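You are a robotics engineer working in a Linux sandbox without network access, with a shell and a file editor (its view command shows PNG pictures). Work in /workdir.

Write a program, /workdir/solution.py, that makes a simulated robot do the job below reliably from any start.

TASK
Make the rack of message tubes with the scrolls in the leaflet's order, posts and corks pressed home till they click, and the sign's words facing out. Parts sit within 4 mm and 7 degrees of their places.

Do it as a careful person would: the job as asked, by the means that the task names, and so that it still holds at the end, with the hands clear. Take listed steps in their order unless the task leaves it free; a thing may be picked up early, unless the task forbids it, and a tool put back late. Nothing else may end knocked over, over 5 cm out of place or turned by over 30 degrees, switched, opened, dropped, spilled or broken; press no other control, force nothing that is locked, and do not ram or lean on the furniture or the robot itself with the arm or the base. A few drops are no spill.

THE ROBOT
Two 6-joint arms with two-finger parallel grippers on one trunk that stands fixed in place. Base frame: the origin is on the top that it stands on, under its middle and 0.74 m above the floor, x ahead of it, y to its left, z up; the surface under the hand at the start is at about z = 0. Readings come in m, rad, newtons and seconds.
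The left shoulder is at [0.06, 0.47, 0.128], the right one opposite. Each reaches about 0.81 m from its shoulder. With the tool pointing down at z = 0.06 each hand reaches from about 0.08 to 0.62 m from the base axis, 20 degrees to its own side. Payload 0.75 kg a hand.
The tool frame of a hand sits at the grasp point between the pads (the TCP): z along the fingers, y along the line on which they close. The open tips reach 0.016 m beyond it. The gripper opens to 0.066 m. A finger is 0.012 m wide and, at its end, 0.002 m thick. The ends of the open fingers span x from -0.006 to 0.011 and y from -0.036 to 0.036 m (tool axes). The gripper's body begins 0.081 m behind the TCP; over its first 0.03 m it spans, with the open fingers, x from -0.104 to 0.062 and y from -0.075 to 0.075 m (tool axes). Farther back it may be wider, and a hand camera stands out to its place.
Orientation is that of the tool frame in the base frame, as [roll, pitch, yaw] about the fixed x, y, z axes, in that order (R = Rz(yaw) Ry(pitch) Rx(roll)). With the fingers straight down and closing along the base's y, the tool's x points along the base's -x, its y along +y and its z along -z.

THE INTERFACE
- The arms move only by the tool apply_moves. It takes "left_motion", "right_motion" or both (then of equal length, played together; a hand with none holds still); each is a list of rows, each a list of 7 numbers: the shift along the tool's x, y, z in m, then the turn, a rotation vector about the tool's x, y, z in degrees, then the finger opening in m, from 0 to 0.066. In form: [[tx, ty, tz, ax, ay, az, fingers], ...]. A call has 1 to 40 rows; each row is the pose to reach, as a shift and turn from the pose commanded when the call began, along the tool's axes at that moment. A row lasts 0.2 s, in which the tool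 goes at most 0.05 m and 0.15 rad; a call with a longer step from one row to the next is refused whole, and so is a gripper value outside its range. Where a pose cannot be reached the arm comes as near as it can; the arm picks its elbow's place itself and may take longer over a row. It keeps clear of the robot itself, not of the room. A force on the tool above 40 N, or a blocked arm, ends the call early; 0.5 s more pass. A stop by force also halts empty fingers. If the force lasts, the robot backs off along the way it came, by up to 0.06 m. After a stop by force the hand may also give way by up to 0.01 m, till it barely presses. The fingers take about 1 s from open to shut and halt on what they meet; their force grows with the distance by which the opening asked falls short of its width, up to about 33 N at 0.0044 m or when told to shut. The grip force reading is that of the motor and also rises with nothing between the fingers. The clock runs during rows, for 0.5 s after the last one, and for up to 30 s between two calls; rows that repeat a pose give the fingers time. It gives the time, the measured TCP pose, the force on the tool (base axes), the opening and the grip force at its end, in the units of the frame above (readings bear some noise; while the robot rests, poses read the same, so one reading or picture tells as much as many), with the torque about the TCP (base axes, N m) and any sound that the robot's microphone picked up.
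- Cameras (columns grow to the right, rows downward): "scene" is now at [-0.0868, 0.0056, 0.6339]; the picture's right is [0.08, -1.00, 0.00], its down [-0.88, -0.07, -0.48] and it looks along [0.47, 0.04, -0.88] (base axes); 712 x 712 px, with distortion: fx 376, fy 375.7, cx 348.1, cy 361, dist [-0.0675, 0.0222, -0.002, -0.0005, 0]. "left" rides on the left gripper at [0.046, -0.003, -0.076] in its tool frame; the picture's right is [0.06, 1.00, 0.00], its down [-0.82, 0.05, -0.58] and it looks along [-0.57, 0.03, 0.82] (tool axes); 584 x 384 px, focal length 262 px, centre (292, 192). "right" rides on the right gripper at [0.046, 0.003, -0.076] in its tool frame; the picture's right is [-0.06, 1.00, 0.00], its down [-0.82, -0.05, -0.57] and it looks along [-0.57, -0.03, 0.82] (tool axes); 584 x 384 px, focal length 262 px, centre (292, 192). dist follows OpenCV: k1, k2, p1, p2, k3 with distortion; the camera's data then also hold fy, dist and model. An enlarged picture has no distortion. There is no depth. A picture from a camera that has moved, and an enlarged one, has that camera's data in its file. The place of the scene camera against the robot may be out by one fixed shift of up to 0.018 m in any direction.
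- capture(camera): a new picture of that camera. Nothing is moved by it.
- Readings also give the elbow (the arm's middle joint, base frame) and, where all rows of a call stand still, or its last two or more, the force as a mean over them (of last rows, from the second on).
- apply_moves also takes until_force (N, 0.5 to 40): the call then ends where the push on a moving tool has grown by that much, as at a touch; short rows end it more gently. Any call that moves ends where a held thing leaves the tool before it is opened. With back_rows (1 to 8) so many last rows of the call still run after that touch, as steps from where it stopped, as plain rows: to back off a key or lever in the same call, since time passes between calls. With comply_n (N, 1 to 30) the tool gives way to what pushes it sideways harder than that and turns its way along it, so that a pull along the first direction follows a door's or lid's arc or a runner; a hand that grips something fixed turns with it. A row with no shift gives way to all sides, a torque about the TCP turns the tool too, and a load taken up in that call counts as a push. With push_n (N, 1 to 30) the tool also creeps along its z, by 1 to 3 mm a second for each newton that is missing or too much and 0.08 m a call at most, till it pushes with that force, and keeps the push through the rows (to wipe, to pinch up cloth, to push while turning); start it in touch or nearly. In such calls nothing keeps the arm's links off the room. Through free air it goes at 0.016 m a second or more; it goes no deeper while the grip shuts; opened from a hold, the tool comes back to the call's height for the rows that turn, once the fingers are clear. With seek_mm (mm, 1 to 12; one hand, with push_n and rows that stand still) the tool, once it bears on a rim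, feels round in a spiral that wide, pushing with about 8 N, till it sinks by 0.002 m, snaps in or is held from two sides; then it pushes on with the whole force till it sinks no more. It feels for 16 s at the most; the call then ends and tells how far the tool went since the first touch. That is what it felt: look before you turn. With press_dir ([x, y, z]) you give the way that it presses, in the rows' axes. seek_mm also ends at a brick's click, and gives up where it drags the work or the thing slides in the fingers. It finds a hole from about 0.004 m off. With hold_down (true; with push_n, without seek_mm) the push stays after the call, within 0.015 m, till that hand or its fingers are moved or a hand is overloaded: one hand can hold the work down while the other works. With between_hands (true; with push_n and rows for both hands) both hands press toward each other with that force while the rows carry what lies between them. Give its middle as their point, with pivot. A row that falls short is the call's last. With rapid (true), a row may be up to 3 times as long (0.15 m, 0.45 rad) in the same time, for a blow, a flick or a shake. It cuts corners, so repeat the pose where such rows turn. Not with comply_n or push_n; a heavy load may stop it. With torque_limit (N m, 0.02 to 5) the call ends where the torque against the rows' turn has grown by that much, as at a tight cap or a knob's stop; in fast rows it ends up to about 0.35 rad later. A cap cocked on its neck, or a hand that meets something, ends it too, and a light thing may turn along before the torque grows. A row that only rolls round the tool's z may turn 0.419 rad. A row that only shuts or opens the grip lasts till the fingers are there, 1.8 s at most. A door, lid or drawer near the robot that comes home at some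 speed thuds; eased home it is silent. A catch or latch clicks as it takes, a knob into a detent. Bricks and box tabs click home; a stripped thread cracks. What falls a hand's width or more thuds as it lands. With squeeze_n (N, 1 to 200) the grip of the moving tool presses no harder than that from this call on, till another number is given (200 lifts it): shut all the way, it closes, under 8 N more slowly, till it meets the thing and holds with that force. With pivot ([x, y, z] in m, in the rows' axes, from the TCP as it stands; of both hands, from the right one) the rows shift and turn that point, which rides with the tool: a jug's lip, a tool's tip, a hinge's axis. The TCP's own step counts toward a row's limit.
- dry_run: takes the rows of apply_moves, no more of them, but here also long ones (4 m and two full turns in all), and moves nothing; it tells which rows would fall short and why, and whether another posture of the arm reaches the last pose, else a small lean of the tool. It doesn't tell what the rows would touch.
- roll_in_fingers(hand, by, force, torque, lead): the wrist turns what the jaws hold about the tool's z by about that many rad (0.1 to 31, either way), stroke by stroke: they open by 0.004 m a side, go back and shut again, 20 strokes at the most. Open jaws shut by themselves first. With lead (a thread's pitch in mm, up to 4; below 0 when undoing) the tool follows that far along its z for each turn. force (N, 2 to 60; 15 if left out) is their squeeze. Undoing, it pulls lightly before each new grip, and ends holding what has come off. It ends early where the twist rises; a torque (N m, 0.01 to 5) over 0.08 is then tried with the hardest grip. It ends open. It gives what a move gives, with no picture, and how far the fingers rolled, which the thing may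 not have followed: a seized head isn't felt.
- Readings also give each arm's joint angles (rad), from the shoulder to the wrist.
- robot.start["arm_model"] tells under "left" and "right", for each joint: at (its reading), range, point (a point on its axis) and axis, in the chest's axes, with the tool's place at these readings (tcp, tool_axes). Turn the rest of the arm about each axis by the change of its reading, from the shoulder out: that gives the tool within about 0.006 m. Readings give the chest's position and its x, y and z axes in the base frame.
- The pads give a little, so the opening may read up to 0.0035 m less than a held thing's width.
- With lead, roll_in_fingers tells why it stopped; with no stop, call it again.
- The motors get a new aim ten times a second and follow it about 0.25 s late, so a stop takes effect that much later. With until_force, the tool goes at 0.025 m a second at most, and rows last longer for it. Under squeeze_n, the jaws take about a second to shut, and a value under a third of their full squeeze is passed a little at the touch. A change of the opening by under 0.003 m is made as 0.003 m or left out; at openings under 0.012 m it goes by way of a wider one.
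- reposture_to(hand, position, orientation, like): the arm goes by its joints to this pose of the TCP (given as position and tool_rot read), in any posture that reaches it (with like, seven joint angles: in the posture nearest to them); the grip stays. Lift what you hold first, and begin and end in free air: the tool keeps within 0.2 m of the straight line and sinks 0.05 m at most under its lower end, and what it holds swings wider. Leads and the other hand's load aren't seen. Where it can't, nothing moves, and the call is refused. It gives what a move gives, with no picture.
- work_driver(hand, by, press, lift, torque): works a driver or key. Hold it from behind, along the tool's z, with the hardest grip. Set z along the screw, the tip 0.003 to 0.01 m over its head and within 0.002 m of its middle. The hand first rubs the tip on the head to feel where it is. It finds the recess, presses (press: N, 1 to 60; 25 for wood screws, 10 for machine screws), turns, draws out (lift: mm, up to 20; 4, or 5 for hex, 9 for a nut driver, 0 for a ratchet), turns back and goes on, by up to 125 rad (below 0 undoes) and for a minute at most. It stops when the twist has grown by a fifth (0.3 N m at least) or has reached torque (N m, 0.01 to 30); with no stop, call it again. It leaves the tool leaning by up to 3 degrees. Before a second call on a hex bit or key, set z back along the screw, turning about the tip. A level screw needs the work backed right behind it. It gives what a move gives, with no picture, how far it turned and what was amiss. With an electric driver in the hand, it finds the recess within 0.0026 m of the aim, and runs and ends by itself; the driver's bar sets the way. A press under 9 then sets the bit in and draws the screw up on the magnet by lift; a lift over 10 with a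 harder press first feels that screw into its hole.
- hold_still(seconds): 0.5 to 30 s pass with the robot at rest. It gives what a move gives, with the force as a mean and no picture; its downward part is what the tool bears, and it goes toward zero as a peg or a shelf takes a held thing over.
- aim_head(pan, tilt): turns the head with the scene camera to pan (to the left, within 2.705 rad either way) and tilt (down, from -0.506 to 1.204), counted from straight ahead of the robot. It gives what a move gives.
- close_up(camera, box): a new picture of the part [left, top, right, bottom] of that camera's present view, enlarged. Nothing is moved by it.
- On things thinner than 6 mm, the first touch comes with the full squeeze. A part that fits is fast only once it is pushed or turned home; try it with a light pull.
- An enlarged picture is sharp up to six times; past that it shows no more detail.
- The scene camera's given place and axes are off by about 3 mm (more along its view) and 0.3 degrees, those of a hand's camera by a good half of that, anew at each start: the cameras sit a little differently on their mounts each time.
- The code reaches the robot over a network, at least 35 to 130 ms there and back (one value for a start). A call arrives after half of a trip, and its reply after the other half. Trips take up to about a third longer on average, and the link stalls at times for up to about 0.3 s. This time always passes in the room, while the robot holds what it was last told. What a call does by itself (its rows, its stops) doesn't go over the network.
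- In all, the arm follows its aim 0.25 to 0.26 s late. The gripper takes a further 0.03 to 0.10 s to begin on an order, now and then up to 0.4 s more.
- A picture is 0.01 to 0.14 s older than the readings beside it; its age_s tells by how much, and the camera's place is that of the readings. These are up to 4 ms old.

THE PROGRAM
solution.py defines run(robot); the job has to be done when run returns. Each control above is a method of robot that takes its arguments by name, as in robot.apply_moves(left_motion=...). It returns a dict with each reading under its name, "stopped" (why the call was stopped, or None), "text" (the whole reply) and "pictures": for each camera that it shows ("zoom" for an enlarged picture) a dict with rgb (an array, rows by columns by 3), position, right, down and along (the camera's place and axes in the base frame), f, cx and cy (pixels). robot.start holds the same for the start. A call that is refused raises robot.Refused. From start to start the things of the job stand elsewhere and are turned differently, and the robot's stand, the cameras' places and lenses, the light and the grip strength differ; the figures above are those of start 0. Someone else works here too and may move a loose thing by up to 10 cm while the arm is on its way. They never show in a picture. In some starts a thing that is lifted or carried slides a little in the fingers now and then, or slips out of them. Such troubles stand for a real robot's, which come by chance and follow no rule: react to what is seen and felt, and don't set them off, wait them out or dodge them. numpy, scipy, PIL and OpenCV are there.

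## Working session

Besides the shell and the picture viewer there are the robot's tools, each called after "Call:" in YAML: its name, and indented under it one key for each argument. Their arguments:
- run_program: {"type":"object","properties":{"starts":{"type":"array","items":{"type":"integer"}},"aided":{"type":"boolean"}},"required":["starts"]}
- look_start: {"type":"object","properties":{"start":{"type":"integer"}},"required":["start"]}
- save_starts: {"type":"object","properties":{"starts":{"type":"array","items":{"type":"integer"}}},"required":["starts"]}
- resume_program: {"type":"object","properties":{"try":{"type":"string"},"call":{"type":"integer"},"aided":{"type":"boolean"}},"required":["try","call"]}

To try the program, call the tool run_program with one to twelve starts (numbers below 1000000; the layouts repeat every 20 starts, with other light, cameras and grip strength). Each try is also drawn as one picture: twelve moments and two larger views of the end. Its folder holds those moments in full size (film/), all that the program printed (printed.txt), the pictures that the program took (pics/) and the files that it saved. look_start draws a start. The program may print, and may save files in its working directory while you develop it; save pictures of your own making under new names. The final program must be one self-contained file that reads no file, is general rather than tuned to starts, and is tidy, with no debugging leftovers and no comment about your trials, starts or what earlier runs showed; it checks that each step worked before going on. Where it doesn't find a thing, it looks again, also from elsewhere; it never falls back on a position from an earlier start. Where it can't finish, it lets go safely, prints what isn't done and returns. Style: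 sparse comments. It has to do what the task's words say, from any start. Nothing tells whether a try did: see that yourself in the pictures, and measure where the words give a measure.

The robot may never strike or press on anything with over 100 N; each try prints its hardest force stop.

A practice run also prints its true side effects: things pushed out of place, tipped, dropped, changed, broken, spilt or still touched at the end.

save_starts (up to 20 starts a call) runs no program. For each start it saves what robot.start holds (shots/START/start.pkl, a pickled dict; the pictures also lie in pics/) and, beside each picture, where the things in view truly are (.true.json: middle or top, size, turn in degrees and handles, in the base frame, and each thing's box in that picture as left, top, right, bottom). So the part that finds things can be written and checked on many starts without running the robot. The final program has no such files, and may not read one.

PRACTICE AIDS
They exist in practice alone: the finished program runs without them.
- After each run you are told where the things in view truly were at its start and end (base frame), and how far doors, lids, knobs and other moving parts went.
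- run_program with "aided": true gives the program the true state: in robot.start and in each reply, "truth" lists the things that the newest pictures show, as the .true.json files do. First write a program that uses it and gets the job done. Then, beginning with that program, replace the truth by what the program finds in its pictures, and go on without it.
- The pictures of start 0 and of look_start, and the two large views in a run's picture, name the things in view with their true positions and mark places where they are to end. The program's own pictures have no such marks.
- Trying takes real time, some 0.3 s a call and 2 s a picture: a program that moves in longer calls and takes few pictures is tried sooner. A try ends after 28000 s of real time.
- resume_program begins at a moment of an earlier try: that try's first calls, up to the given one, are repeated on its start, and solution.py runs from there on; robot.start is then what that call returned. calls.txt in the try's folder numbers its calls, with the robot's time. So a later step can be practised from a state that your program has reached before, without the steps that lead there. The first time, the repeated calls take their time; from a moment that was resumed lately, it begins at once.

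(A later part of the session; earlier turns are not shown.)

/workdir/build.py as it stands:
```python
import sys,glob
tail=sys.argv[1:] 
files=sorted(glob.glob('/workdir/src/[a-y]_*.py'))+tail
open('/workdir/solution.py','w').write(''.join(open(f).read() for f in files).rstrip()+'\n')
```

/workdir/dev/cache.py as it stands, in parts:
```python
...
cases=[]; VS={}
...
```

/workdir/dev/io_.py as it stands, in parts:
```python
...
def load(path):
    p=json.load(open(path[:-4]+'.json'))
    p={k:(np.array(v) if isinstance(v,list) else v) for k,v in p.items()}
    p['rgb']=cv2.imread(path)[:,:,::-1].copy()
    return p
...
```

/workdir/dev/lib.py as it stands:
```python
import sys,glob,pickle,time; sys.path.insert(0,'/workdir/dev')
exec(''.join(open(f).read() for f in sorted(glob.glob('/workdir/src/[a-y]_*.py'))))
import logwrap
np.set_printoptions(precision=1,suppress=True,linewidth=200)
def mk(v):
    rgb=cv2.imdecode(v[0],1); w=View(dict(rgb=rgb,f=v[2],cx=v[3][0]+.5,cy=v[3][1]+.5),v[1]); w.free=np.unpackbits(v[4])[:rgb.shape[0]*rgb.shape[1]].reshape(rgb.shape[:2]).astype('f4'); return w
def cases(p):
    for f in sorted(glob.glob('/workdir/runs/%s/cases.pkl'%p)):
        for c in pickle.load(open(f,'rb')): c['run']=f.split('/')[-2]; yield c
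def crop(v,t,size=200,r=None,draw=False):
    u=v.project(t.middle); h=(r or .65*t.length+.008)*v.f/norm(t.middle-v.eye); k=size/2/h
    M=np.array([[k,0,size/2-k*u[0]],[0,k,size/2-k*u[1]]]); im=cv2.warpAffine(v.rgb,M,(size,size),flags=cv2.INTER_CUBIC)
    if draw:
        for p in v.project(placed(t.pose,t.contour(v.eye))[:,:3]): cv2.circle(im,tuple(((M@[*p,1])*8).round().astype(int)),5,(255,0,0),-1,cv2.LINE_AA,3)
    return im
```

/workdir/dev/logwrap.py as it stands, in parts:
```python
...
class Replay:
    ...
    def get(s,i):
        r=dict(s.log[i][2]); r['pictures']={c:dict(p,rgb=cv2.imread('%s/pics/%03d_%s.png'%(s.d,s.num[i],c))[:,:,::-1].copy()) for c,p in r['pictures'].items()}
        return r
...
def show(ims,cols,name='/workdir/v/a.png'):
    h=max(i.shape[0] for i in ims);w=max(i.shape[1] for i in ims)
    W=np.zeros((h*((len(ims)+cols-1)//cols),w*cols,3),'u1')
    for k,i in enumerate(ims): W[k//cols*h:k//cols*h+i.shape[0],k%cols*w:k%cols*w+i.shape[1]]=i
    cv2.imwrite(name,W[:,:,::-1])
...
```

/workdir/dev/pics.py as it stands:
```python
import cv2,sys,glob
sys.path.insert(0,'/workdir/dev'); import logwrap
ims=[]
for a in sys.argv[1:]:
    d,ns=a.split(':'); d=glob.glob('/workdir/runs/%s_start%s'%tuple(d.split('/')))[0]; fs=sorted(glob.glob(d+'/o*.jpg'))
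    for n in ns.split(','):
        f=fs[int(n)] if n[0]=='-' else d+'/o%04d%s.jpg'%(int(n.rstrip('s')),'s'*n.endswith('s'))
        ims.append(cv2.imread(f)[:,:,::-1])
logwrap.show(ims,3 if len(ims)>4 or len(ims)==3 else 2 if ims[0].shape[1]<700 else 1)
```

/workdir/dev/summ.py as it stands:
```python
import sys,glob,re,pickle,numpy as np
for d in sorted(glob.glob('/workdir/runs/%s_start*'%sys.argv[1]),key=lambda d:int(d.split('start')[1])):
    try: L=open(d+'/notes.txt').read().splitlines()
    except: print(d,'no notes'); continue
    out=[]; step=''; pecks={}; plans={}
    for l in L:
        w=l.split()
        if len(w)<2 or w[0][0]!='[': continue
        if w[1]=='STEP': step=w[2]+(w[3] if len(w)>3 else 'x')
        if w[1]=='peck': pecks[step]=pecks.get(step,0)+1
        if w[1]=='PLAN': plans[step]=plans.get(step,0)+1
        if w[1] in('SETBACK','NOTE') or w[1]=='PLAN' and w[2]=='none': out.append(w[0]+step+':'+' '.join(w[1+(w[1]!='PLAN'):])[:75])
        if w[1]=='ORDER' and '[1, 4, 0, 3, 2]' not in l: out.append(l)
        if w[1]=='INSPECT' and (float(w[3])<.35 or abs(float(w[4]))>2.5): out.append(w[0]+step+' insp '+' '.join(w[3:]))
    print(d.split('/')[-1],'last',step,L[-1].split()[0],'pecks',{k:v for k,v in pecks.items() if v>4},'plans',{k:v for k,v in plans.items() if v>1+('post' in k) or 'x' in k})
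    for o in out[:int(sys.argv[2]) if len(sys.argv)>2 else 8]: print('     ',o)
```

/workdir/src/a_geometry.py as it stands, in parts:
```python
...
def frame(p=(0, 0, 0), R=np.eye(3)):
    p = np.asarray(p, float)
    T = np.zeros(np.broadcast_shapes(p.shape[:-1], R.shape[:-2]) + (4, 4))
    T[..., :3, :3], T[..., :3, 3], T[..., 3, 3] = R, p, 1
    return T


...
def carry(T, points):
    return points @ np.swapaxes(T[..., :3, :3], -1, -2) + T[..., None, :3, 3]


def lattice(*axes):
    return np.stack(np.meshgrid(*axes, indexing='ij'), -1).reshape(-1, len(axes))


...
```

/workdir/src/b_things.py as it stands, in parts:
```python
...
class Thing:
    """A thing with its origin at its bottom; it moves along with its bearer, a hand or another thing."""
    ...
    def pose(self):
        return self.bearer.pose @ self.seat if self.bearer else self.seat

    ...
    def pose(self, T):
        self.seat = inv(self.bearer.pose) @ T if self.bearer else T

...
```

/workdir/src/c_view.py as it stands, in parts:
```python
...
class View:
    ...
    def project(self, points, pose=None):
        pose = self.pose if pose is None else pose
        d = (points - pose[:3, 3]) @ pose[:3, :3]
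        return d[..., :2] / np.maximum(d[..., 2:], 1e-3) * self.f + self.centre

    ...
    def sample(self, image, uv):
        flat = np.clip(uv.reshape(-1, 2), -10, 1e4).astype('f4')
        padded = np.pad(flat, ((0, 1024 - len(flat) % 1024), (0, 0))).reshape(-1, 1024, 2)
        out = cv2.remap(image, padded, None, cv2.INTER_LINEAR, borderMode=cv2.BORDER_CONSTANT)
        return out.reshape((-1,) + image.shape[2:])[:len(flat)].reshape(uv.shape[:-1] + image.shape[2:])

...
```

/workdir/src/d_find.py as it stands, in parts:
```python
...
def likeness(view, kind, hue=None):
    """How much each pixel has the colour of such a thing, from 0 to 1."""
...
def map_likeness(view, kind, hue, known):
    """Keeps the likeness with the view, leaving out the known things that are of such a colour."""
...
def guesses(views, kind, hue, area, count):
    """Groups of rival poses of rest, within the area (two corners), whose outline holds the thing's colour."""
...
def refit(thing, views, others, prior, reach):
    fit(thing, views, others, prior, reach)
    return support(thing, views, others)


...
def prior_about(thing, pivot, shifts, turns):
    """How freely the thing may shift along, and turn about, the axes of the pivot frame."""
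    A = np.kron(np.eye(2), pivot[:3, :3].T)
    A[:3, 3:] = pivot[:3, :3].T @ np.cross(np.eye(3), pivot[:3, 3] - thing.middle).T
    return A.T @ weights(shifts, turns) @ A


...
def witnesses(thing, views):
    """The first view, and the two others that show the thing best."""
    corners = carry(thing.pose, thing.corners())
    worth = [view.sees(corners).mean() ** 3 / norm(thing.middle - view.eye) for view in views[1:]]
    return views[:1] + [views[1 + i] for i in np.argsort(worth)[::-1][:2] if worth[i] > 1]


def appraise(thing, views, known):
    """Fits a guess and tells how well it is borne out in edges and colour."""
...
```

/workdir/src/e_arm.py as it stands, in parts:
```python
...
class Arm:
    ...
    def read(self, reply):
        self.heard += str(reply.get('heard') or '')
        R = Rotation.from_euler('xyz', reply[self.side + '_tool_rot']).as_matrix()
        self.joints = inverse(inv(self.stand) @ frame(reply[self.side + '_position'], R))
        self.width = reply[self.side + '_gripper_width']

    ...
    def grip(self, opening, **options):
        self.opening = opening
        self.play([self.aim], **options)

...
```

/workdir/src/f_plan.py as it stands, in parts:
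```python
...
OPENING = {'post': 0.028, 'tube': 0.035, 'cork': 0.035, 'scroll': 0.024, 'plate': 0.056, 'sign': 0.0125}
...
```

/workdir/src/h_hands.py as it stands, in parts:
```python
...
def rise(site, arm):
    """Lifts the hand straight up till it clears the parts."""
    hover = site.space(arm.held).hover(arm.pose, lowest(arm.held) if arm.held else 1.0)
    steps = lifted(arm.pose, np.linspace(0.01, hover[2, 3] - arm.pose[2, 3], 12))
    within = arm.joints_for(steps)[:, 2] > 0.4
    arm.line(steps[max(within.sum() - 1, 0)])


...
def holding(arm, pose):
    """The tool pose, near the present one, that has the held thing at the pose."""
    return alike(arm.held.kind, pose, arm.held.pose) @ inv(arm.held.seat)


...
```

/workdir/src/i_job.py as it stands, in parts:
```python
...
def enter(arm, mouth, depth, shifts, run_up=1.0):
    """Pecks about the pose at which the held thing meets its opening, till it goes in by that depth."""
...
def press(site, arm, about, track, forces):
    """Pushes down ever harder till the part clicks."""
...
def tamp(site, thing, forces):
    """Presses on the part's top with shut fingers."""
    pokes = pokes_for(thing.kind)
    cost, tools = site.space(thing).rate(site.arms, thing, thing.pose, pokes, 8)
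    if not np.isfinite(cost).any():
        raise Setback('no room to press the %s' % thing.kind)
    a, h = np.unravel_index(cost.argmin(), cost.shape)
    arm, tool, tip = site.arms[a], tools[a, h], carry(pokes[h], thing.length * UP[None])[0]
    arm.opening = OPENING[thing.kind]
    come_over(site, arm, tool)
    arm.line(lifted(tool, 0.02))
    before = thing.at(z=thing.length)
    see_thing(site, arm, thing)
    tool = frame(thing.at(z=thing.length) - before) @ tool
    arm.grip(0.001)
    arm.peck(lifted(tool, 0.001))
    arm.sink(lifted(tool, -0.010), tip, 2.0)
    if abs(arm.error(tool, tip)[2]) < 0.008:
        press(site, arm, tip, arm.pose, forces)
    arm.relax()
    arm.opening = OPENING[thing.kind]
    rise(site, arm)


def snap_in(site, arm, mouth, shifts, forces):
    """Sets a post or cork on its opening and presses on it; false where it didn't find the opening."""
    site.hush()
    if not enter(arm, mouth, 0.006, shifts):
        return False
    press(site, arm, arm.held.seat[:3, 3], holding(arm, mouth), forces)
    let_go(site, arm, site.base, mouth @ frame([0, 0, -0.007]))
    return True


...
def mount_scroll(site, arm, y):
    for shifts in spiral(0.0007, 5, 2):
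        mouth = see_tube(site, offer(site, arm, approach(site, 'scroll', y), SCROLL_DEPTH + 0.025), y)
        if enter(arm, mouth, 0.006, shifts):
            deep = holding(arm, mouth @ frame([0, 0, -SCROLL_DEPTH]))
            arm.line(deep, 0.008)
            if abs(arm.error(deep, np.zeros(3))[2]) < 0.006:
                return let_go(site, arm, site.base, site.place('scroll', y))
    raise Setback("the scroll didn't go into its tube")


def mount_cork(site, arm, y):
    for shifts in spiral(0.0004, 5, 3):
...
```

```bash
cd /workdir && python3 - <<'E'
def sub(p,a,b):
    s=open(p).read(); assert s.count(a)==1,(p,a,s.count(a))
    open(p,'w').write(s.replace(a,b))
p='src/i_job.py'
sub(p,"""    arm.opening = OPENING[thing.kind]
    rise(site, arm)
""","""    rise(site, arm)
    arm.grip(OPENING[thing.kind])
""")
sub(p,"""    if not enter(arm, mouth, 0.006, shifts):
        return False
    press(site, arm, arm.held.seat[:3, 3], holding(arm, mouth), forces)
""","""    try:
        if enter(arm, mouth, 0.006, shifts):
            press(site, arm, arm.held.seat[:3, 3], holding(arm, mouth), forces)
        elif not site.clicked:
            return False
    except Setback:
        if not site.clicked:
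            raise
""")
E
python3 build.py dev/devtail.py
```

```text
(no output)
```

Call:
run_program:
  starts: [10,11]
  aided: true

```text
start 10: the program ran to its end; ended at 893 s after 643 calls; force stops 1, the hardest at 40 N; side effects: none; picture: runs/020_start10/film.png
truly, at the start (base frame, m): rack top plate middle [0.27, 0.015, 0.021], turned -90.0 degrees; message tube middle [0.376, 0.286, 0.053], turned -69.0 degrees; pink message scroll middle [0.437, -0.292, 0.046], turned -90.0 degrees; message tube middle [0.362, 0.401, 0.053], turned 125.0 degrees; yellow message scroll middle [0.437, -0.151, 0.046], turned -90.0 degrees; message tube middle [0.501, 0.343, 0.053], turned 25.0 degrees; green message scroll middle [0.437, -0.339, 0.046], turned -90.0 degrees; message tube middle [0.473, 0.048, 0.053], turned 146.0 degrees; blue message scroll middle [0.437, -0.198, 0.046], turned -90.0 degrees; message tube middle [0.502, 0.216, 0.053], turned -172.0 degrees; purple message scroll middle [0.437, -0.245, 0.046], turned -90.0 degrees; rack sign middle [0.27, -0.225, 0.025], turned -90.0 degrees; rack post middle [0.213, 0.087, 0.019], turned -114.0 degrees; rack post middle [0.248, 0.194, 0.019], turned 115.0 degrees; cork stopper middle [0.487, 0.268, 0.021], turned -96.0 degrees; cork stopper middle [0.501, 0.407, 0.021], turned 124.0 degrees
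truly, at the end (base frame, m): rack top plate middle [0.384, 0.018, 0.069], turned -92.0 degrees; message tube middle [0.382, -0.062, 0.063], turned -96.0 degrees; pink message scroll middle [0.388, 0.098, 0.057], turned -38.0 degrees; message tube middle [0.384, 0.058, 0.063], turned 62.0 degrees; yellow message scroll middle [0.387, 0.056, 0.057], turned -61.0 degrees; message tube middle [0.382, -0.022, 0.063], turned -20.0 degrees; green message scroll middle [0.386, 0.017, 0.057], turned -39.0 degrees; message tube middle [0.385, 0.099, 0.063], turned 133.0 degrees; blue message scroll middle [0.383, -0.024, 0.057], turned -107.0 degrees; message tube middle [0.383, 0.018, 0.063], turned 156.0 degrees; purple message scroll middle [0.385, -0.063, 0.057], turned -69.0 degrees; rack sign middle [0.349, 0.021, 0.038], turned -92.0 degrees; rack post middle [0.38, -0.092, 0.051], turned 123.0 degrees; rack post middle [0.386, 0.128, 0.051], turned -67.0 degrees; cork stopper middle [0.385, 0.099, 0.107], turned -170.0 degrees; cork stopper middle [0.382, -0.062, 0.107], turned -131.0 degrees
setback: the base is not where it was

start 11: the program ran to its end; ended at 835 s after 623 calls; force stops 0; side effects: none; picture: runs/020_start11/film.png
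truly, at the start (base frame, m): rack top plate middle [0.27, -0.035, 0.021], turned -90.0 degrees; message tube middle [0.523, 0.303, 0.053], turned -154.0 degrees; pink message scroll middle [0.437, -0.342, 0.046], turned -90.0 degrees; message tube middle [0.369, 0.281, 0.053], turned 28.0 degrees; yellow message scroll middle [0.437, -0.201, 0.046], turned -90.0 degrees; message tube middle [0.517, 0.244, 0.053], turned -106.0 degrees; green message scroll middle [0.437, -0.389, 0.046], turned -90.0 degrees; message tube middle [0.493, -0.043, 0.053], turned -8.0 degrees; blue message scroll middle [0.437, -0.248, 0.046], turned -90.0 degrees; message tube middle [0.333, 0.154, 0.053], turned -38.0 degrees; purple message scroll middle [0.437, -0.295, 0.046], turned -90.0 degrees; rack sign middle [0.27, -0.275, 0.025], turned -90.0 degrees; rack post middle [0.216, -0.149, 0.019], turned 97.0 degrees; rack post middle [0.279, 0.13, 0.019], turned 19.0 degrees; cork stopper middle [0.454, 0.379, 0.011], turned -13.0 degrees; cork stopper middle [0.384, 0.218, 0.021], turned 80.0 degrees
truly, at the end (base frame, m): rack top plate middle [0.388, -0.034, 0.069], turned -91.0 degrees; message tube middle [0.387, 0.007, 0.063], turned 154.0 degrees; pink message scroll middle [0.388, 0.049, 0.057], turned -39.0 degrees; message tube middle [0.387, -0.074, 0.063], turned -4.0 degrees; yellow message scroll middle [0.388, 0.008, 0.057], turned -40.0 degrees; message tube middle [0.388, 0.047, 0.063], turned -147.0 degrees; green message scroll middle [0.389, -0.03, 0.057], turned -38.0 degrees; message tube middle [0.386, -0.113, 0.063], turned -8.0 degrees; blue message scroll middle [0.385, -0.073, 0.057], turned -102.0 degrees; message tube middle [0.387, -0.033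, 0.063], turned -60.0 degrees; purple message scroll middle [0.386, -0.114, 0.057], turned -70.0 degrees; rack sign middle [0.354, -0.032, 0.035], turned -91.0 degrees; rack post middle [0.389, 0.077, 0.051], turned -87.0 degrees; rack post middle [0.386, -0.143, 0.051], turned 95.0 degrees; cork stopper middle [0.387, 0.007, 0.107], turned 6.0 degrees; cork stopper middle [0.388, 0.047, 0.107], turned 40.0 degrees
```

```bash
cd /workdir; python3 dev/summ.py 020; grep -h INSPECT runs/020_start10/notes.txt | awk '{printf "%s %s %s | ",$3,$4,$5}'; echo; grep -h INSPECT runs/020_start11/notes.txt | awk '{printf "%s %s %s | ",$3,$4,$5}'; echo;  tail -42 runs/020_start10/notes.txt | cut -c1-120; grep -h ENDS runs/020_start1[01]/notes.txt | awk '{printf "%s %s %s>%s %s| ",$3,$5,$6,$7,$8}'
```

```text
020_start10 last 20sign [639] pecks {} plans {'2post': 3}
      [556]19cork:stopped in row 1 (right hand): the force on the tool passed its limit at 40
      [561]19cork:the base is not where it was
      [639]20sign insp 0.528 -3.44
020_start11 last 20sign [619] pecks {'2post': 14, '19cork': 5} plans {'2post': 3}
post 0.857 0.343 | post 0.874 -0.176 | plate 0.789 0.446 | tube 0.595 -0.201 | tube 0.637 -0.0779 | tube 0.644 0.0995 | tube 0.663 0.65 | tube 0.657 -0.188 | scroll 0.666 -0.0978 | scroll 0.641 -0.777 | scroll 0.666 -0.871 | scroll 0.722 -0.694 | scroll 0.692 -0.5 | cork 0.688 0.237 | cork 0.586 -0.393 | cork 0.721 0.128 | cork 0.65 -0.342 | cork 0.716 -0.115 | sign 0.528 -3.44 | 
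post 0.888 0.0939 | post 0.839 0.0415 | plate 0.738 0.0295 | tube 0.618 -0.343 | tube 0.678 0.338 | tube 0.651 0.263 | tube 0.67 0.107 | tube 0.668 0.161 | scroll 0.655 -0.687 | scroll 0.65 -0.522 | scroll 0.694 -0.725 | scroll 0.656 -0.486 | scroll 0.618 -1.02 | cork 0.725 0.15 | cork 0.777 0.0975 | cork 0.711 -0.252 | cork 0.654 -0.402 | cork 0.679 -0.123 | sign 0.815 -0.55 | 
[555]    bear 22 [  1.1  -6.2 -51.6 -12.4  10.3 -12. ] F [7.6, 6.1, 34.9] 
[556] SETBACK stopped in row 1 (right hand): the force on the tool passed its limit at 40 N (the readings are from after
[559]   grip 35 35.1
[561]   fit base r5 [-2.2  3.4  0.1  0.1  0.  10.6] 0.291 
[561] SETBACK the base is not where it was
[561] RECOVER
[563]   grip 43.1 42.9
[600]   fit base r5 [ -4.    0.3  -0.1  -1.   -0.5 -21.7] 0.374 
[600]   fit tube block r5 [ 0.1 -0.3 -0.  -0.6 -3.9  0.4] 0.816 
[600]   fit scroll block r5 [ 0.2 -0.1 -0.3  0.3 -1.1  0.3] 0.902 
[600]   fit sign r5 [ 0.2 -0.1 -0.2  0.2 -0.7 -1.7] 0.815 
[600] SURVEY 
[603]   fit cork r7 [ -0.1   1.2  -0.1 -40.4 -15.5  -0.8] 0.859 
[604]   grip 1 0
[605]   peck [ 0.1  1.3 -2.1  0.9  0.4  2.7] push -2.5 
[606]   sink 1 [ 0.1  1.4  8.9  2.6 -0.8  5.6] push 2.9 
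[607]    bear 8 [ 0.2 -0.5 -0.2 -2.9 -0.6 -0.1] F [-1.6, -1.4, 11.6] 
[608]    bear 13 [-0.  -1.5 -0.4 -5.9  0.3 -0.1] F [-3.1, -4.5, 14.5] 
[609]    bear 16 [ 0.8 -2.4 -1.4 -9.3 -1.  -0.2] F [-1.3, -2.0, 18.4] snap
[612]   grip 35 35.1
[614]   fit base r5 [ 0.1  0.1  0.1 -0.1 -0.8  0.9] 0.71 
[614]   fit cork r8 [  1.1  -0.4  -0.1  -6.1 -16.7  -0. ] 0.716 
[614] INSPECT cork 0.716 -0.115
[614] STEP 20 sign 0
[614] PLAN sign cost 32.4 right from [ -94.9 -240.    24.7] up 1.0 pitch -12 goal cpu 0.0
[617]   fit sign r7 [-0.1  0.3 -0.2  0.   1.7  0.3] 0.85 
[620]   sink 1 [-1.1 -1.2 -0.8 -4.   4.6 -2.7] push -0.2 snap
[621]   grip 0 3.9
[626]   fit sign r4 [-0.4 -1.7 -0.4 -2.6 12.2  4.7] 0.699 
[626]   fit sign r12 [ -0.3  -0.3   2.2 -17.5   8.8  -2.1] 0.757 
[626]   fit base r5 [-0.3 -0.   0.5  0.4 -0.8  0.3] 0.541 
[627]   peck [-0.5  0.9  1.   0.6 -4.  -0.2] push 0.4 snap
[629]   sink 2 [-0.4  0.7 -0.   2.4 -5.1 -3.6] push 3.1 snap
[632]   sink 2 [ 0.8  0.   5.6 -2.4  7.1 -0.3] push 5.5 snap
[634]   fit sign r4 [0.3 0.4 0.1 4.8 2.3 1.7] 0.658 
[634]   fit sign r12 [-0.1  0.2  0.7 69.4 -1.5  6.3] 0.69 
[634]   fit base r5 [ 0.3  0.2  0.2  0.2 -0.2 -0.4] 0.528 
[636]   grip 12.5 12.1
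[639]   fit base r5 [ 3.4  0.1  0.3 -0.7  2.2 10.4] 0.637 
[639]   fit sign r8 [ 0.2  1.8 -3.7 -3.6 34.4 -1.1] 0.528 
[639] INSPECT sign 0.528 -3.44
[639] RECOVER
tube 1.0 0.1>0.132 | tube 1.0 0.1>0.138 | tube 1.0 0.1>0.15 | tube 1.0 0.1>0.12 | tube 1.0 0.1>0.112 | post -0.0 0.03>0.0749 | post 0.0 0.03>0.163 | post -0.0 0.163>0.287 | tube 1.0 0.132>0.263 | tube 1.0 0.12>0.18 | tube 1.0 0.112>0.196 | tube 1.0 0.15>0.235 | tube 1.0 0.138>0.246 | cork 1.0 0.03>0.68 | cork 1.0 0.03>0.618 | cork 1.0 0.03>0.671 | cork 1.0 0.03>0.577 | cork 0.5 0.03>0.189 | tube 1.0 0.1>0.138 | tube 1.0 0.1>0.141 | tube 1.0 0.1>0.152 | tube 1.0 0.1>0.135 | tube 1.0 0.1>0.134 | post -0.0 0.03>0.0621 | post -0.0 0.03>0.0463 | post -0.0 0.0463>0.156 | tube 1.0 0.152>0.169 | tube 1.0 0.141>0.239 | tube 1.0 0.138>0.22 | tube 1.0 0.135>0.186 | tube 1.0 0.134>0.193 | cork 1.0 0.03>0.665 | cork 1.0 0.03>0.501 | cork 1.0 0.03>0.69 | cork 1.0 0.03>0.674 | cork 1.0 0.03>0.619 | 
```

```bash
cd /workdir && grep -n -A32 "STEP 19" runs/020_start10/notes.txt | cut -d- -f2- | cut -c1-130; ls runs/020_start10/o05[0-6]*; grep -A45 "STEP 2 " runs/020_start11/notes.txt | grep -v sink | tail -12 | cut -c1-110
```

```text
0.08
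[521] PLAN cork cost 4.44 left from [141.2 396.5  20. ] up 0.3 pitch 42 goal cpu 1.2
[525]   fit cork r7 [  -1.5   -1.9    0.4 -184.4  239.8   29.8] 0.382 unlocated
[525]   fit cork r7 [ -5.7  -4.5  -1.8 -63.1  49.7 -65.8] 0.223 unlocated
[525] ENDS cork up 0.5 0.03 0.189 
[528]   sink 1 [-1.4  1.1 -0.1  0.8  2.7  3.6] push 2.8 
[529]   grip 0 25.7
[534]   fit cork r4 [-0.3  0.1 -1.  -1.1  0.4 -0. ] 0.349 unlocated
[534]   fit cork r12 [-0.3  0.1 -1.  46.7 -3.1  0.4] 0.361 unlocated
[534]   fit base r5 [-0.2 -0.   0.2  1.  -0.7 -0.1] 0.682 unlocated
[534]   fit tube r4 [-0.1 -0.7 -0.4 -2.8  2.1  0. ] 0.648 unlocated
[535]   peck [-0.6 -0.4  1.   0.9 -0.3  0.9] push 0.5 
[537]   sink 2 [-0.5 -0.  -0.5  2.1  1.9  1.1] push 1.5 
[538]    bear 4 [ 0.2  0.2 -6.9  5.5 -6.  -3.4] F [5.0, -6.1, 10.4] 
[539]    bear 7 [  1.1   2.6  -7.6  20.9 -25.2 -13.5] F [-4.2, 3.9, 10.5] 
[541]   grip 35 35.5
[546]   fit cork r7 [ 0.  -0.7  0.2 44.8 -2.2 -0.1] 0.483 
[547]   grip 1 0
[548]   peck [ 1.1 -0.4  5.2  7.2 -8.3 -3.8] push -15.1 
[550]   sink 2 [  3.2  -0.7  13.7  10.3 -12.7  -8.1] push 6.1 
[551]    bear 8 [  0.7  -2.2  -7.7 -14.2   9.4  -4. ] F [1.8, 1.3, 6.6] 
[552]    bear 13 [  2.8  -3.4 -16.6 -14.7   8.5  -7.6] F [6.4, 5.7, 11.6] 
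[553]    bear 16 [  2.5  -5.7 -31.3 -26.7  17.6 -10.1] F [9.1, 6.1, 12.3] 
[554]    bear 19 [  0.3  -6.8 -50.9 -37.1  29.1  -5.9] F [11.3, 9.9, 15.3] 
[555]    bear 22 [  1.1  -6.2 -51.6 -12.4  10.3 -12. ] F [7.6, 6.1, 34.9] 
[556] SETBACK stopped in row 1 (right hand): the force on the tool passed its limit at 40 N (the readings are from after the stop)
[559]   grip 35 35.1
[561]   fit base r5 [-2.2  3.4  0.1  0.1  0.  10.6] 0.291 
[561] SETBACK the base is not where it was
[561] RECOVER
[563]   grip 43.1 42.9
[600]   fit base r5 [ -4.    0.3  -0.1  -1.   -0.5 -21.7] 0.374 
[600]   fit tube block r5 [ 0.1 -0.3 -0.  -0.6 -3.9  0.4] 0.816 
runs/020_start10/o0501.jpg
runs/020_start10/o0501s.jpg
runs/020_start10/o0511.jpg
runs/020_start10/o0521.jpg
runs/020_start10/o0521s.jpg
runs/020_start10/o0525.jpg
runs/020_start10/o0534.jpg
runs/020_start10/o0534s.jpg
runs/020_start10/o0546.jpg
runs/020_start10/o0561.jpg
runs/020_start10/o0561s.jpg
[130]   fit base r5 [-0.1 -0.   0.4  0.1 -1.  -0.2] 0.842 
[131]   peck [ 0.8  2.3  3.3  6.3 -5.   7.2] push 1.8 
[133]   peck [-0.5  1.5  3.5  1.8 -1.   8.9] push 2.2 
[135]   peck [-0.1  1.3  3.7  2.6 -3.   8.8] push 3.0 
[136]   peck [  0.6   1.7   3.5   8.3 -11.5   3.8] push 5.1 
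[140]   fit post r4 [ 0.1  0.2  0.9 -1.3  1.1  0. ] 0.418 
[140]   fit post r12 [  -0.6   -0.9    0.4 -135.8  103.7   -0. ] 0.781 
[140]   fit base r5 [ 0.2  0.4  0.5 -0.1 -0.8  1.1] 0.839 
[141]   peck [ 0.8  0.1  2.3  1.  -6.9  1.7] push 2.7 
[143]   peck [ 0.7  0.6  3.7  1.6 -6.4  3.9] push 3.6 
[144]   peck [-1.   0.5  3.4  4.5 -7.5  5.5] push 6.1 
[145]   peck [-0.3  0.7  2.3  3.9 -3.5  3.5] push 3.2 
```

```bash
cd /workdir && python3 dev/pics.py 020/10:525,534,534s,546; grep -A75 "STEP 2 " runs/020_start11/notes.txt | grep -v sink | tail -n +16 | head -34| cut -c1-110
```

```text
[111]   fit post r12 [ 0.  -0.1 -0.   2.6 -0.2  0. ] 0.718 
[116]   grip 28 27.5
[117] PLAN post cost 0.307 right from [-130.1 -170.8   35. ] up 1.0 pitch 12 goal cpu 0.2
[121]   fit post r7 [-0.1 -0.2  0.3  0.3  0.7  0. ] 0.869 
[125]   grip 0 16.3
[130]   fit post r4 [ 0.5 -0.1  0.   1.9 12.9  0. ] 0.76 
[130]   fit post r12 [ 0.   0.  -0.1 -0.7  4.1  0. ] 0.772 
[130]   fit base r5 [-0.1 -0.   0.4  0.1 -1.  -0.2] 0.842 
[131]   peck [ 0.8  2.3  3.3  6.3 -5.   7.2] push 1.8 
[133]   peck [-0.5  1.5  3.5  1.8 -1.   8.9] push 2.2 
[135]   peck [-0.1  1.3  3.7  2.6 -3.   8.8] push 3.0 
[136]   peck [  0.6   1.7   3.5   8.3 -11.5   3.8] push 5.1 
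[140]   fit post r4 [ 0.1  0.2  0.9 -1.3  1.1  0. ] 0.418 
[140]   fit post r12 [  -0.6   -0.9    0.4 -135.8  103.7   -0. ] 0.781 
[140]   fit base r5 [ 0.2  0.4  0.5 -0.1 -0.8  1.1] 0.839 
[141]   peck [ 0.8  0.1  2.3  1.  -6.9  1.7] push 2.7 
[143]   peck [ 0.7  0.6  3.7  1.6 -6.4  3.9] push 3.6 
[144]   peck [-1.   0.5  3.4  4.5 -7.5  5.5] push 6.1 
[145]   peck [-0.3  0.7  2.3  3.9 -3.5  3.5] push 3.2 
[149]   fit post r4 [ 0.1  0.2 -0.2 -4.4  2.5 -0. ] 0.783 
[149]   fit post r12 [ 0.1  0.1 -0.1 -3.2  1.9 -0. ] 0.783 
[149]   fit base r5 [-0.4  0.7  0.3  1.1 -1.4 -5.9] 0.841 
[150]   peck [ 0.2  2.   3.6  1.2 -4.4  1.9] push 2.1 
[152]   peck [-0.4  0.6  3.9  7.5 -7.9  3.7] push 6.5 
[153]   peck [-0.5  2.3  3.8  5.9 -6.9  8.5] push 4.1 
[154]   peck [ 1.   2.   2.7  8.7 -6.5  3.7] push 2.1 
[159]   fit post r4 [-0.6 -0.7  0.2 -8.6  3.8  0. ] 0.662 
[159]   fit post r12 [  0.6   0.8  -0.1 -40.2  32.8  -0. ] 0.766 
[159]   fit base r5 [-0.8  0.1  0.4  0.6 -0.9 -7.7] 0.824 
[160]   peck [ 1.6  1.8  2.5  5.  -8.6  1.8] push 1.1 
[162]   peck [ 0.7  1.5  1.9  4.8 -7.3  3.7] push 1.6 
[164]    bear 4 [ -1.   -1.7  -9.3 -10.    3.2  -1.4] F [-1.4, -3.0, 6.1] 
[165]    bear 9 [-1.  -1.7 -9.5 -9.7  3.3  5.7] F [1.8, 1.7, 13.5] 
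[166]    bear 14 [ -1.5  -2.3 -10.5 -11.2   6.2   1.2] F [8.9, 8.2, 18.2] snap
```

View /workdir/v/a.png

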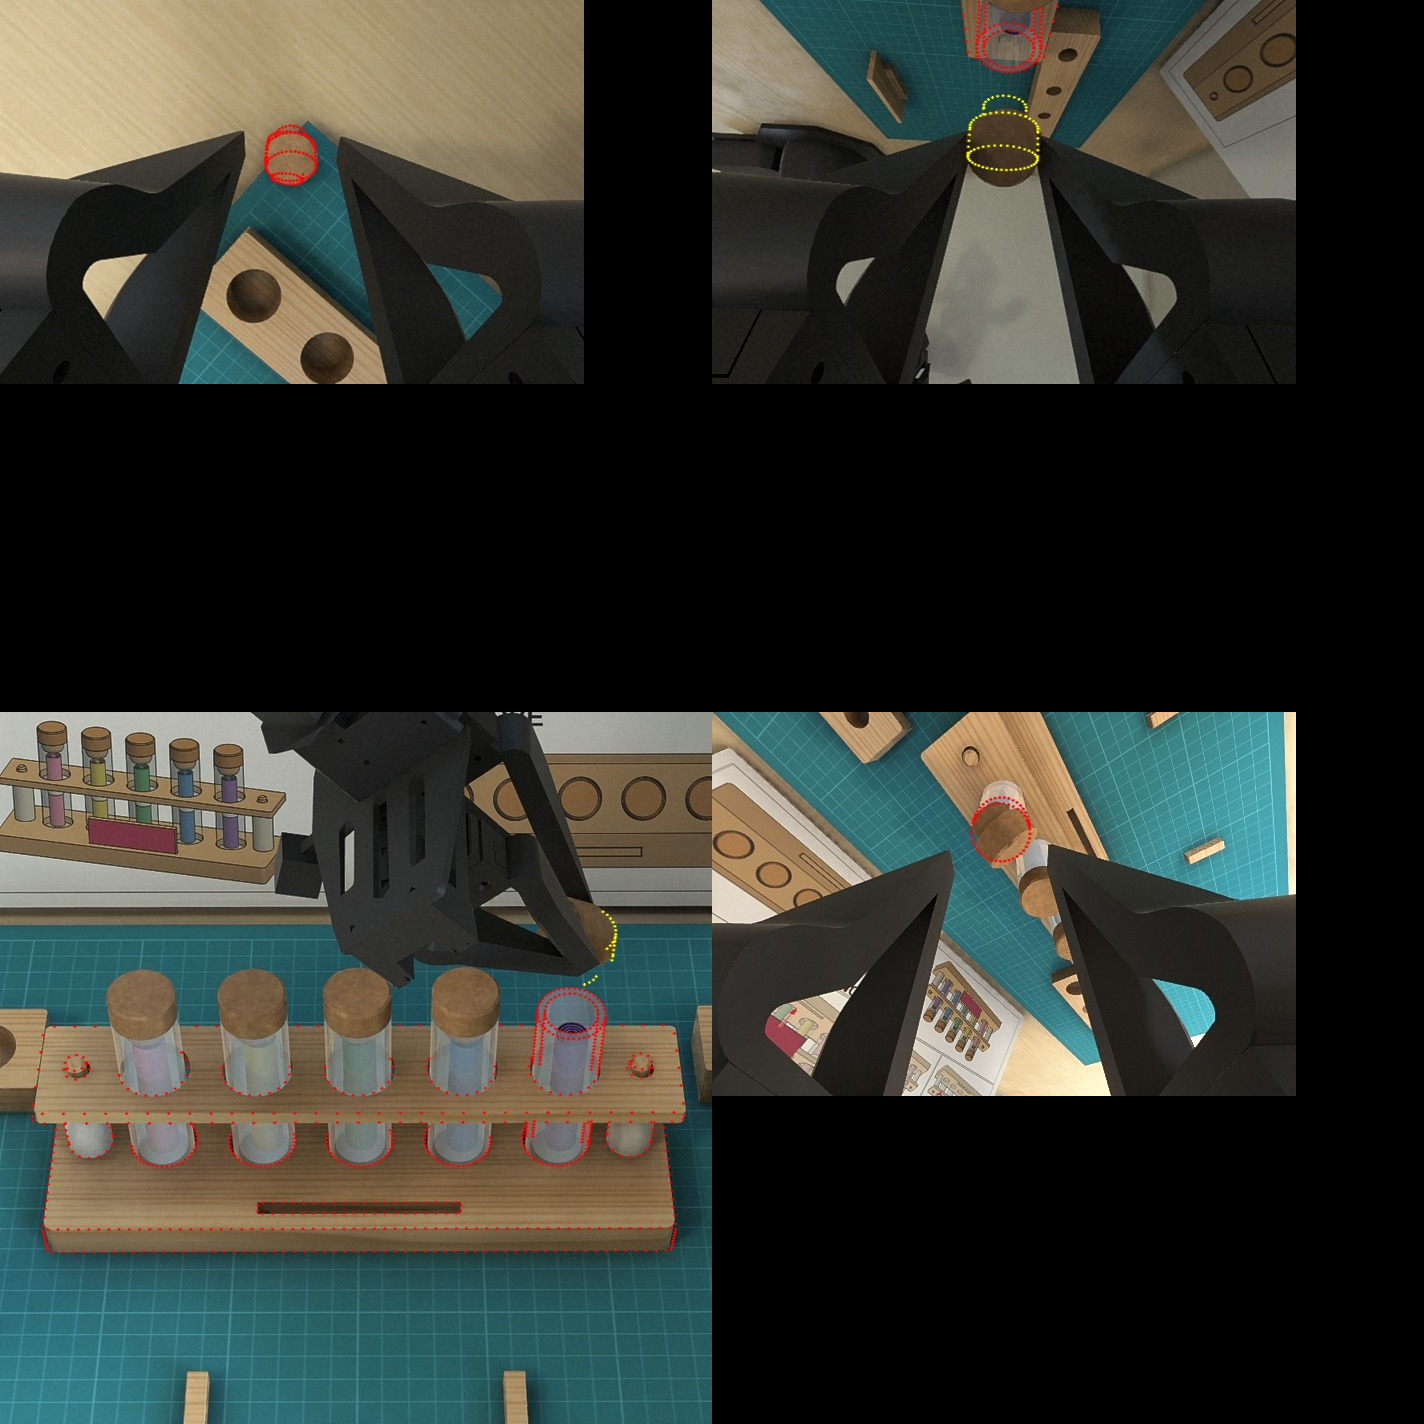

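```bash
cd /workdir && export OMP_NUM_THREADS=1 OPENBLAS_NUM_THREADS=1; (python3 dev/cache.py runs/020_start10 & python3 dev/cache.py runs/020_start11; wait) 2>&1 | tail -3; cat > dev/x3.py <<'E'
exec(open('/workdir/dev/lib.py').read())
ims=[]
for run in ('020_start10','020_start11'):
  cs=[c for c in cases(run) if c['type']=='fit' and c['kind']=='sign' and c['reach']<.01]
  for c in cs[-2:]:
    t=Thing('sign',c['after'])
    for v in map(mk,c['views']): ims.append(crop(v,t,330,.06,True))
logwrap.show(ims,4)
E
python3 dev/x3.py
```

```text
setback: the base is not where it was
```

View /workdir/v/a.png

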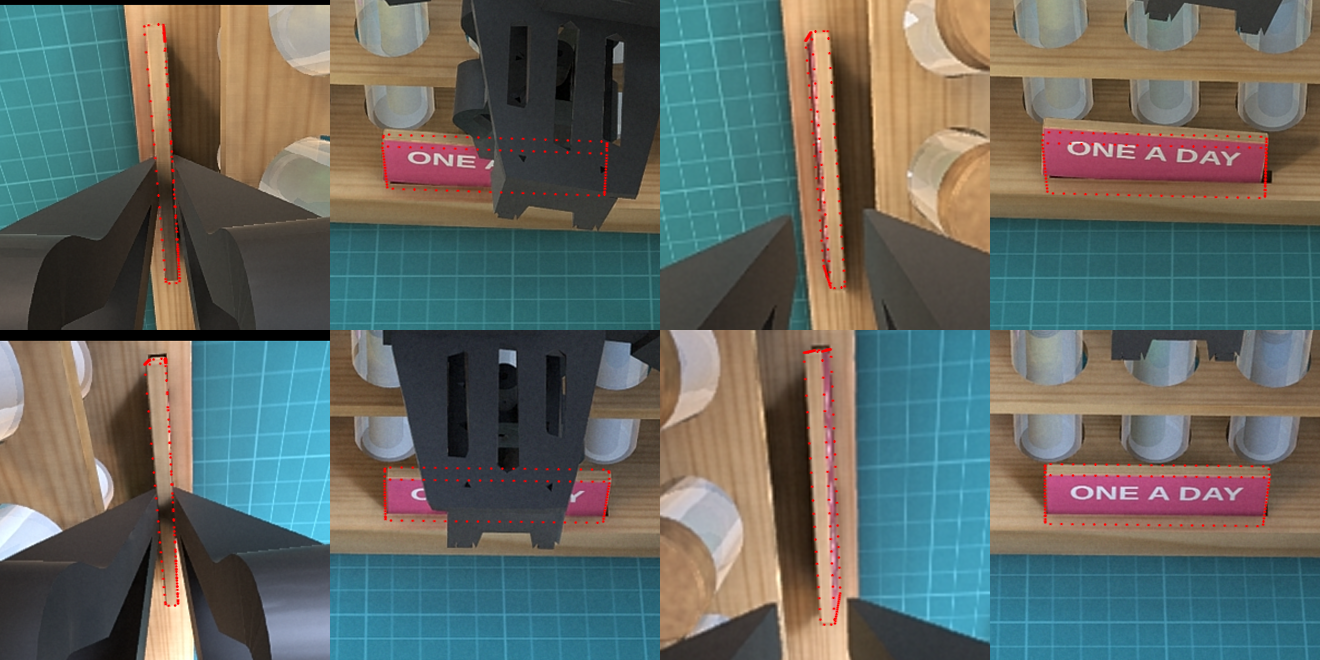

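```bash
cd /workdir && export OMP_NUM_THREADS=1 OPENBLAS_NUM_THREADS=1; cat > dev/x4.py <<'E'
exec(open('/workdir/dev/lib.py').read())
import collections
for f in glob.glob('/workdir/runs/0[12][90]_*/log.pkl'):
    for n,k,r in pickle.load(open(f,'rb')):
        if r.get('heard') and n!='apply_moves': print('heard in',n,r['heard'])
res=collections.defaultdict(list)
for run in ('020_start10','020_start11'):
  cs=list(cases(run))
  for i,c in enumerate(cs):
    if c['type']=='fit' and c['reach']==.008 and c['kind'] in('tube','scroll','cork'):
        # the same check one pocket further, where there is no such part yet
        d={'tube':.04,'scroll':-.04,'cork':-.04}[c['kind']]
        P=c['before']@frame([0,d,0])
        if abs(P[1,3])>.09: continue
        V=[mk(v) for v in c['views']]; O=[Thing(*o) for o in c['others']]+[Thing(c['kind'],c['after'])]
        t=Thing(c['kind'],P); play=.003 if t.kind=='scroll' else .001
        r=refit(t,V,O,prior_about(t,P,[play,play,.005],[.05,.05,.01]),.008)
        res[c['kind']].append('%.2f/%.2f'%(r,c['r']))
    if c['type']=='fit' and c['reach']==.008 and c['kind']=='sign':
        v=mk(c['views'][-1]); zs=np.arange(-.01,.045,.0005)
        print('sign',v.sample(likeness(v,'sign'),v.project(carry(c['before'],lattice([-.0025],[-.036,.036],zs)))).reshape(2,-1).sum(1)*.5)
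    if c['type']=='find' and c['kind']=='cork' and run=='020_start10':
        V=[mk(v) for v in c['views']]; O=[Thing(*o) for o in c['others']]
        for v in V: map_likeness(v,'cork',None,O)
        for g in guesses(V,'cork',None,(np.array([.1,.36]),np.array([.18,.43])),1):
            for t in g: b=t.pose[2,2]; s=appraise(t,V,O); print('%.1f -> %.2f'%(b,t.pose[2,2]),t.middle*1e3,'%.2f e%.2f c%.2f'%(s,t.edge,t.colour),len(witnesses(t,V)))
            break
        ims=[crop(v,Thing('cork',frame([.136,.392,.01])),200,.04) for v in V[:6]]; logwrap.show(ims,6)
for k in res: print(k,res[k])
E
python3 dev/x4.py
```

```text
0.0 -> -0.04 [134.1 389.5  22.6] 0.87 e0.44 c0.87 2
0.0 -> 0.25 [140.7 396.2  20.4] 1.13 e0.70 c0.87 2
1.0 -> 1.00 [135.6 391.8  20.4] 1.12 e0.70 c0.83 2
0.0 -> 0.29 [140.9 392.7  21.1] 0.88 e0.48 c0.79 2
0.0 -> 0.34 [138.9 397.2  20.3] 0.96 e0.55 c0.83 2
0.0 -> 0.43 [154.6 402.2   7.6] 0.85 e0.44 c0.81 2
0.0 -> 0.23 [141.3 396.6  20. ] 1.13 e0.70 c0.87 2
-0.0 -> 0.29 [139.2 396.5  20.8] 1.05 e0.62 c0.87 2
-0.0 -> -0.01 [142.  395.   20.9] 0.62 e0.25 c0.75 2
-1.0 -> -1.00 [139.5 394.9  20.5] 0.70 e0.35 c0.71 2
-0.0 -> 0.10 [133.8 390.1  23.4] 0.74 e0.39 c0.71 2
-0.0 -> -0.06 [141.9 406.8  14.6] 0.57 e0.32 c0.50 2
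-0.0 -> 0.08 [148.1 400.6   8.6] 0.60 e0.26 c0.70 2
-0.0 -> 0.04 [150.6 402.2  15.2] 0.58 e0.29 c0.58 2
sign [24.6 30.5]
sign [25.7 25.4]
tube ['0.17/0.60', '0.16/0.64', '0.17/0.64', '0.23/0.66', '0.23/0.62', '0.21/0.68', '0.20/0.65', '0.15/0.67']
scroll ['0.28/0.67', '0.31/0.64', '0.30/0.67', '0.26/0.72', '0.27/0.66', '0.30/0.65', '0.32/0.69', '0.23/0.66']
cork ['0.27/0.69', '0.32/0.59', '0.49/0.72', '0.61/0.65', '0.36/0.72', '0.34/0.78', '0.48/0.71', '0.50/0.65']
```

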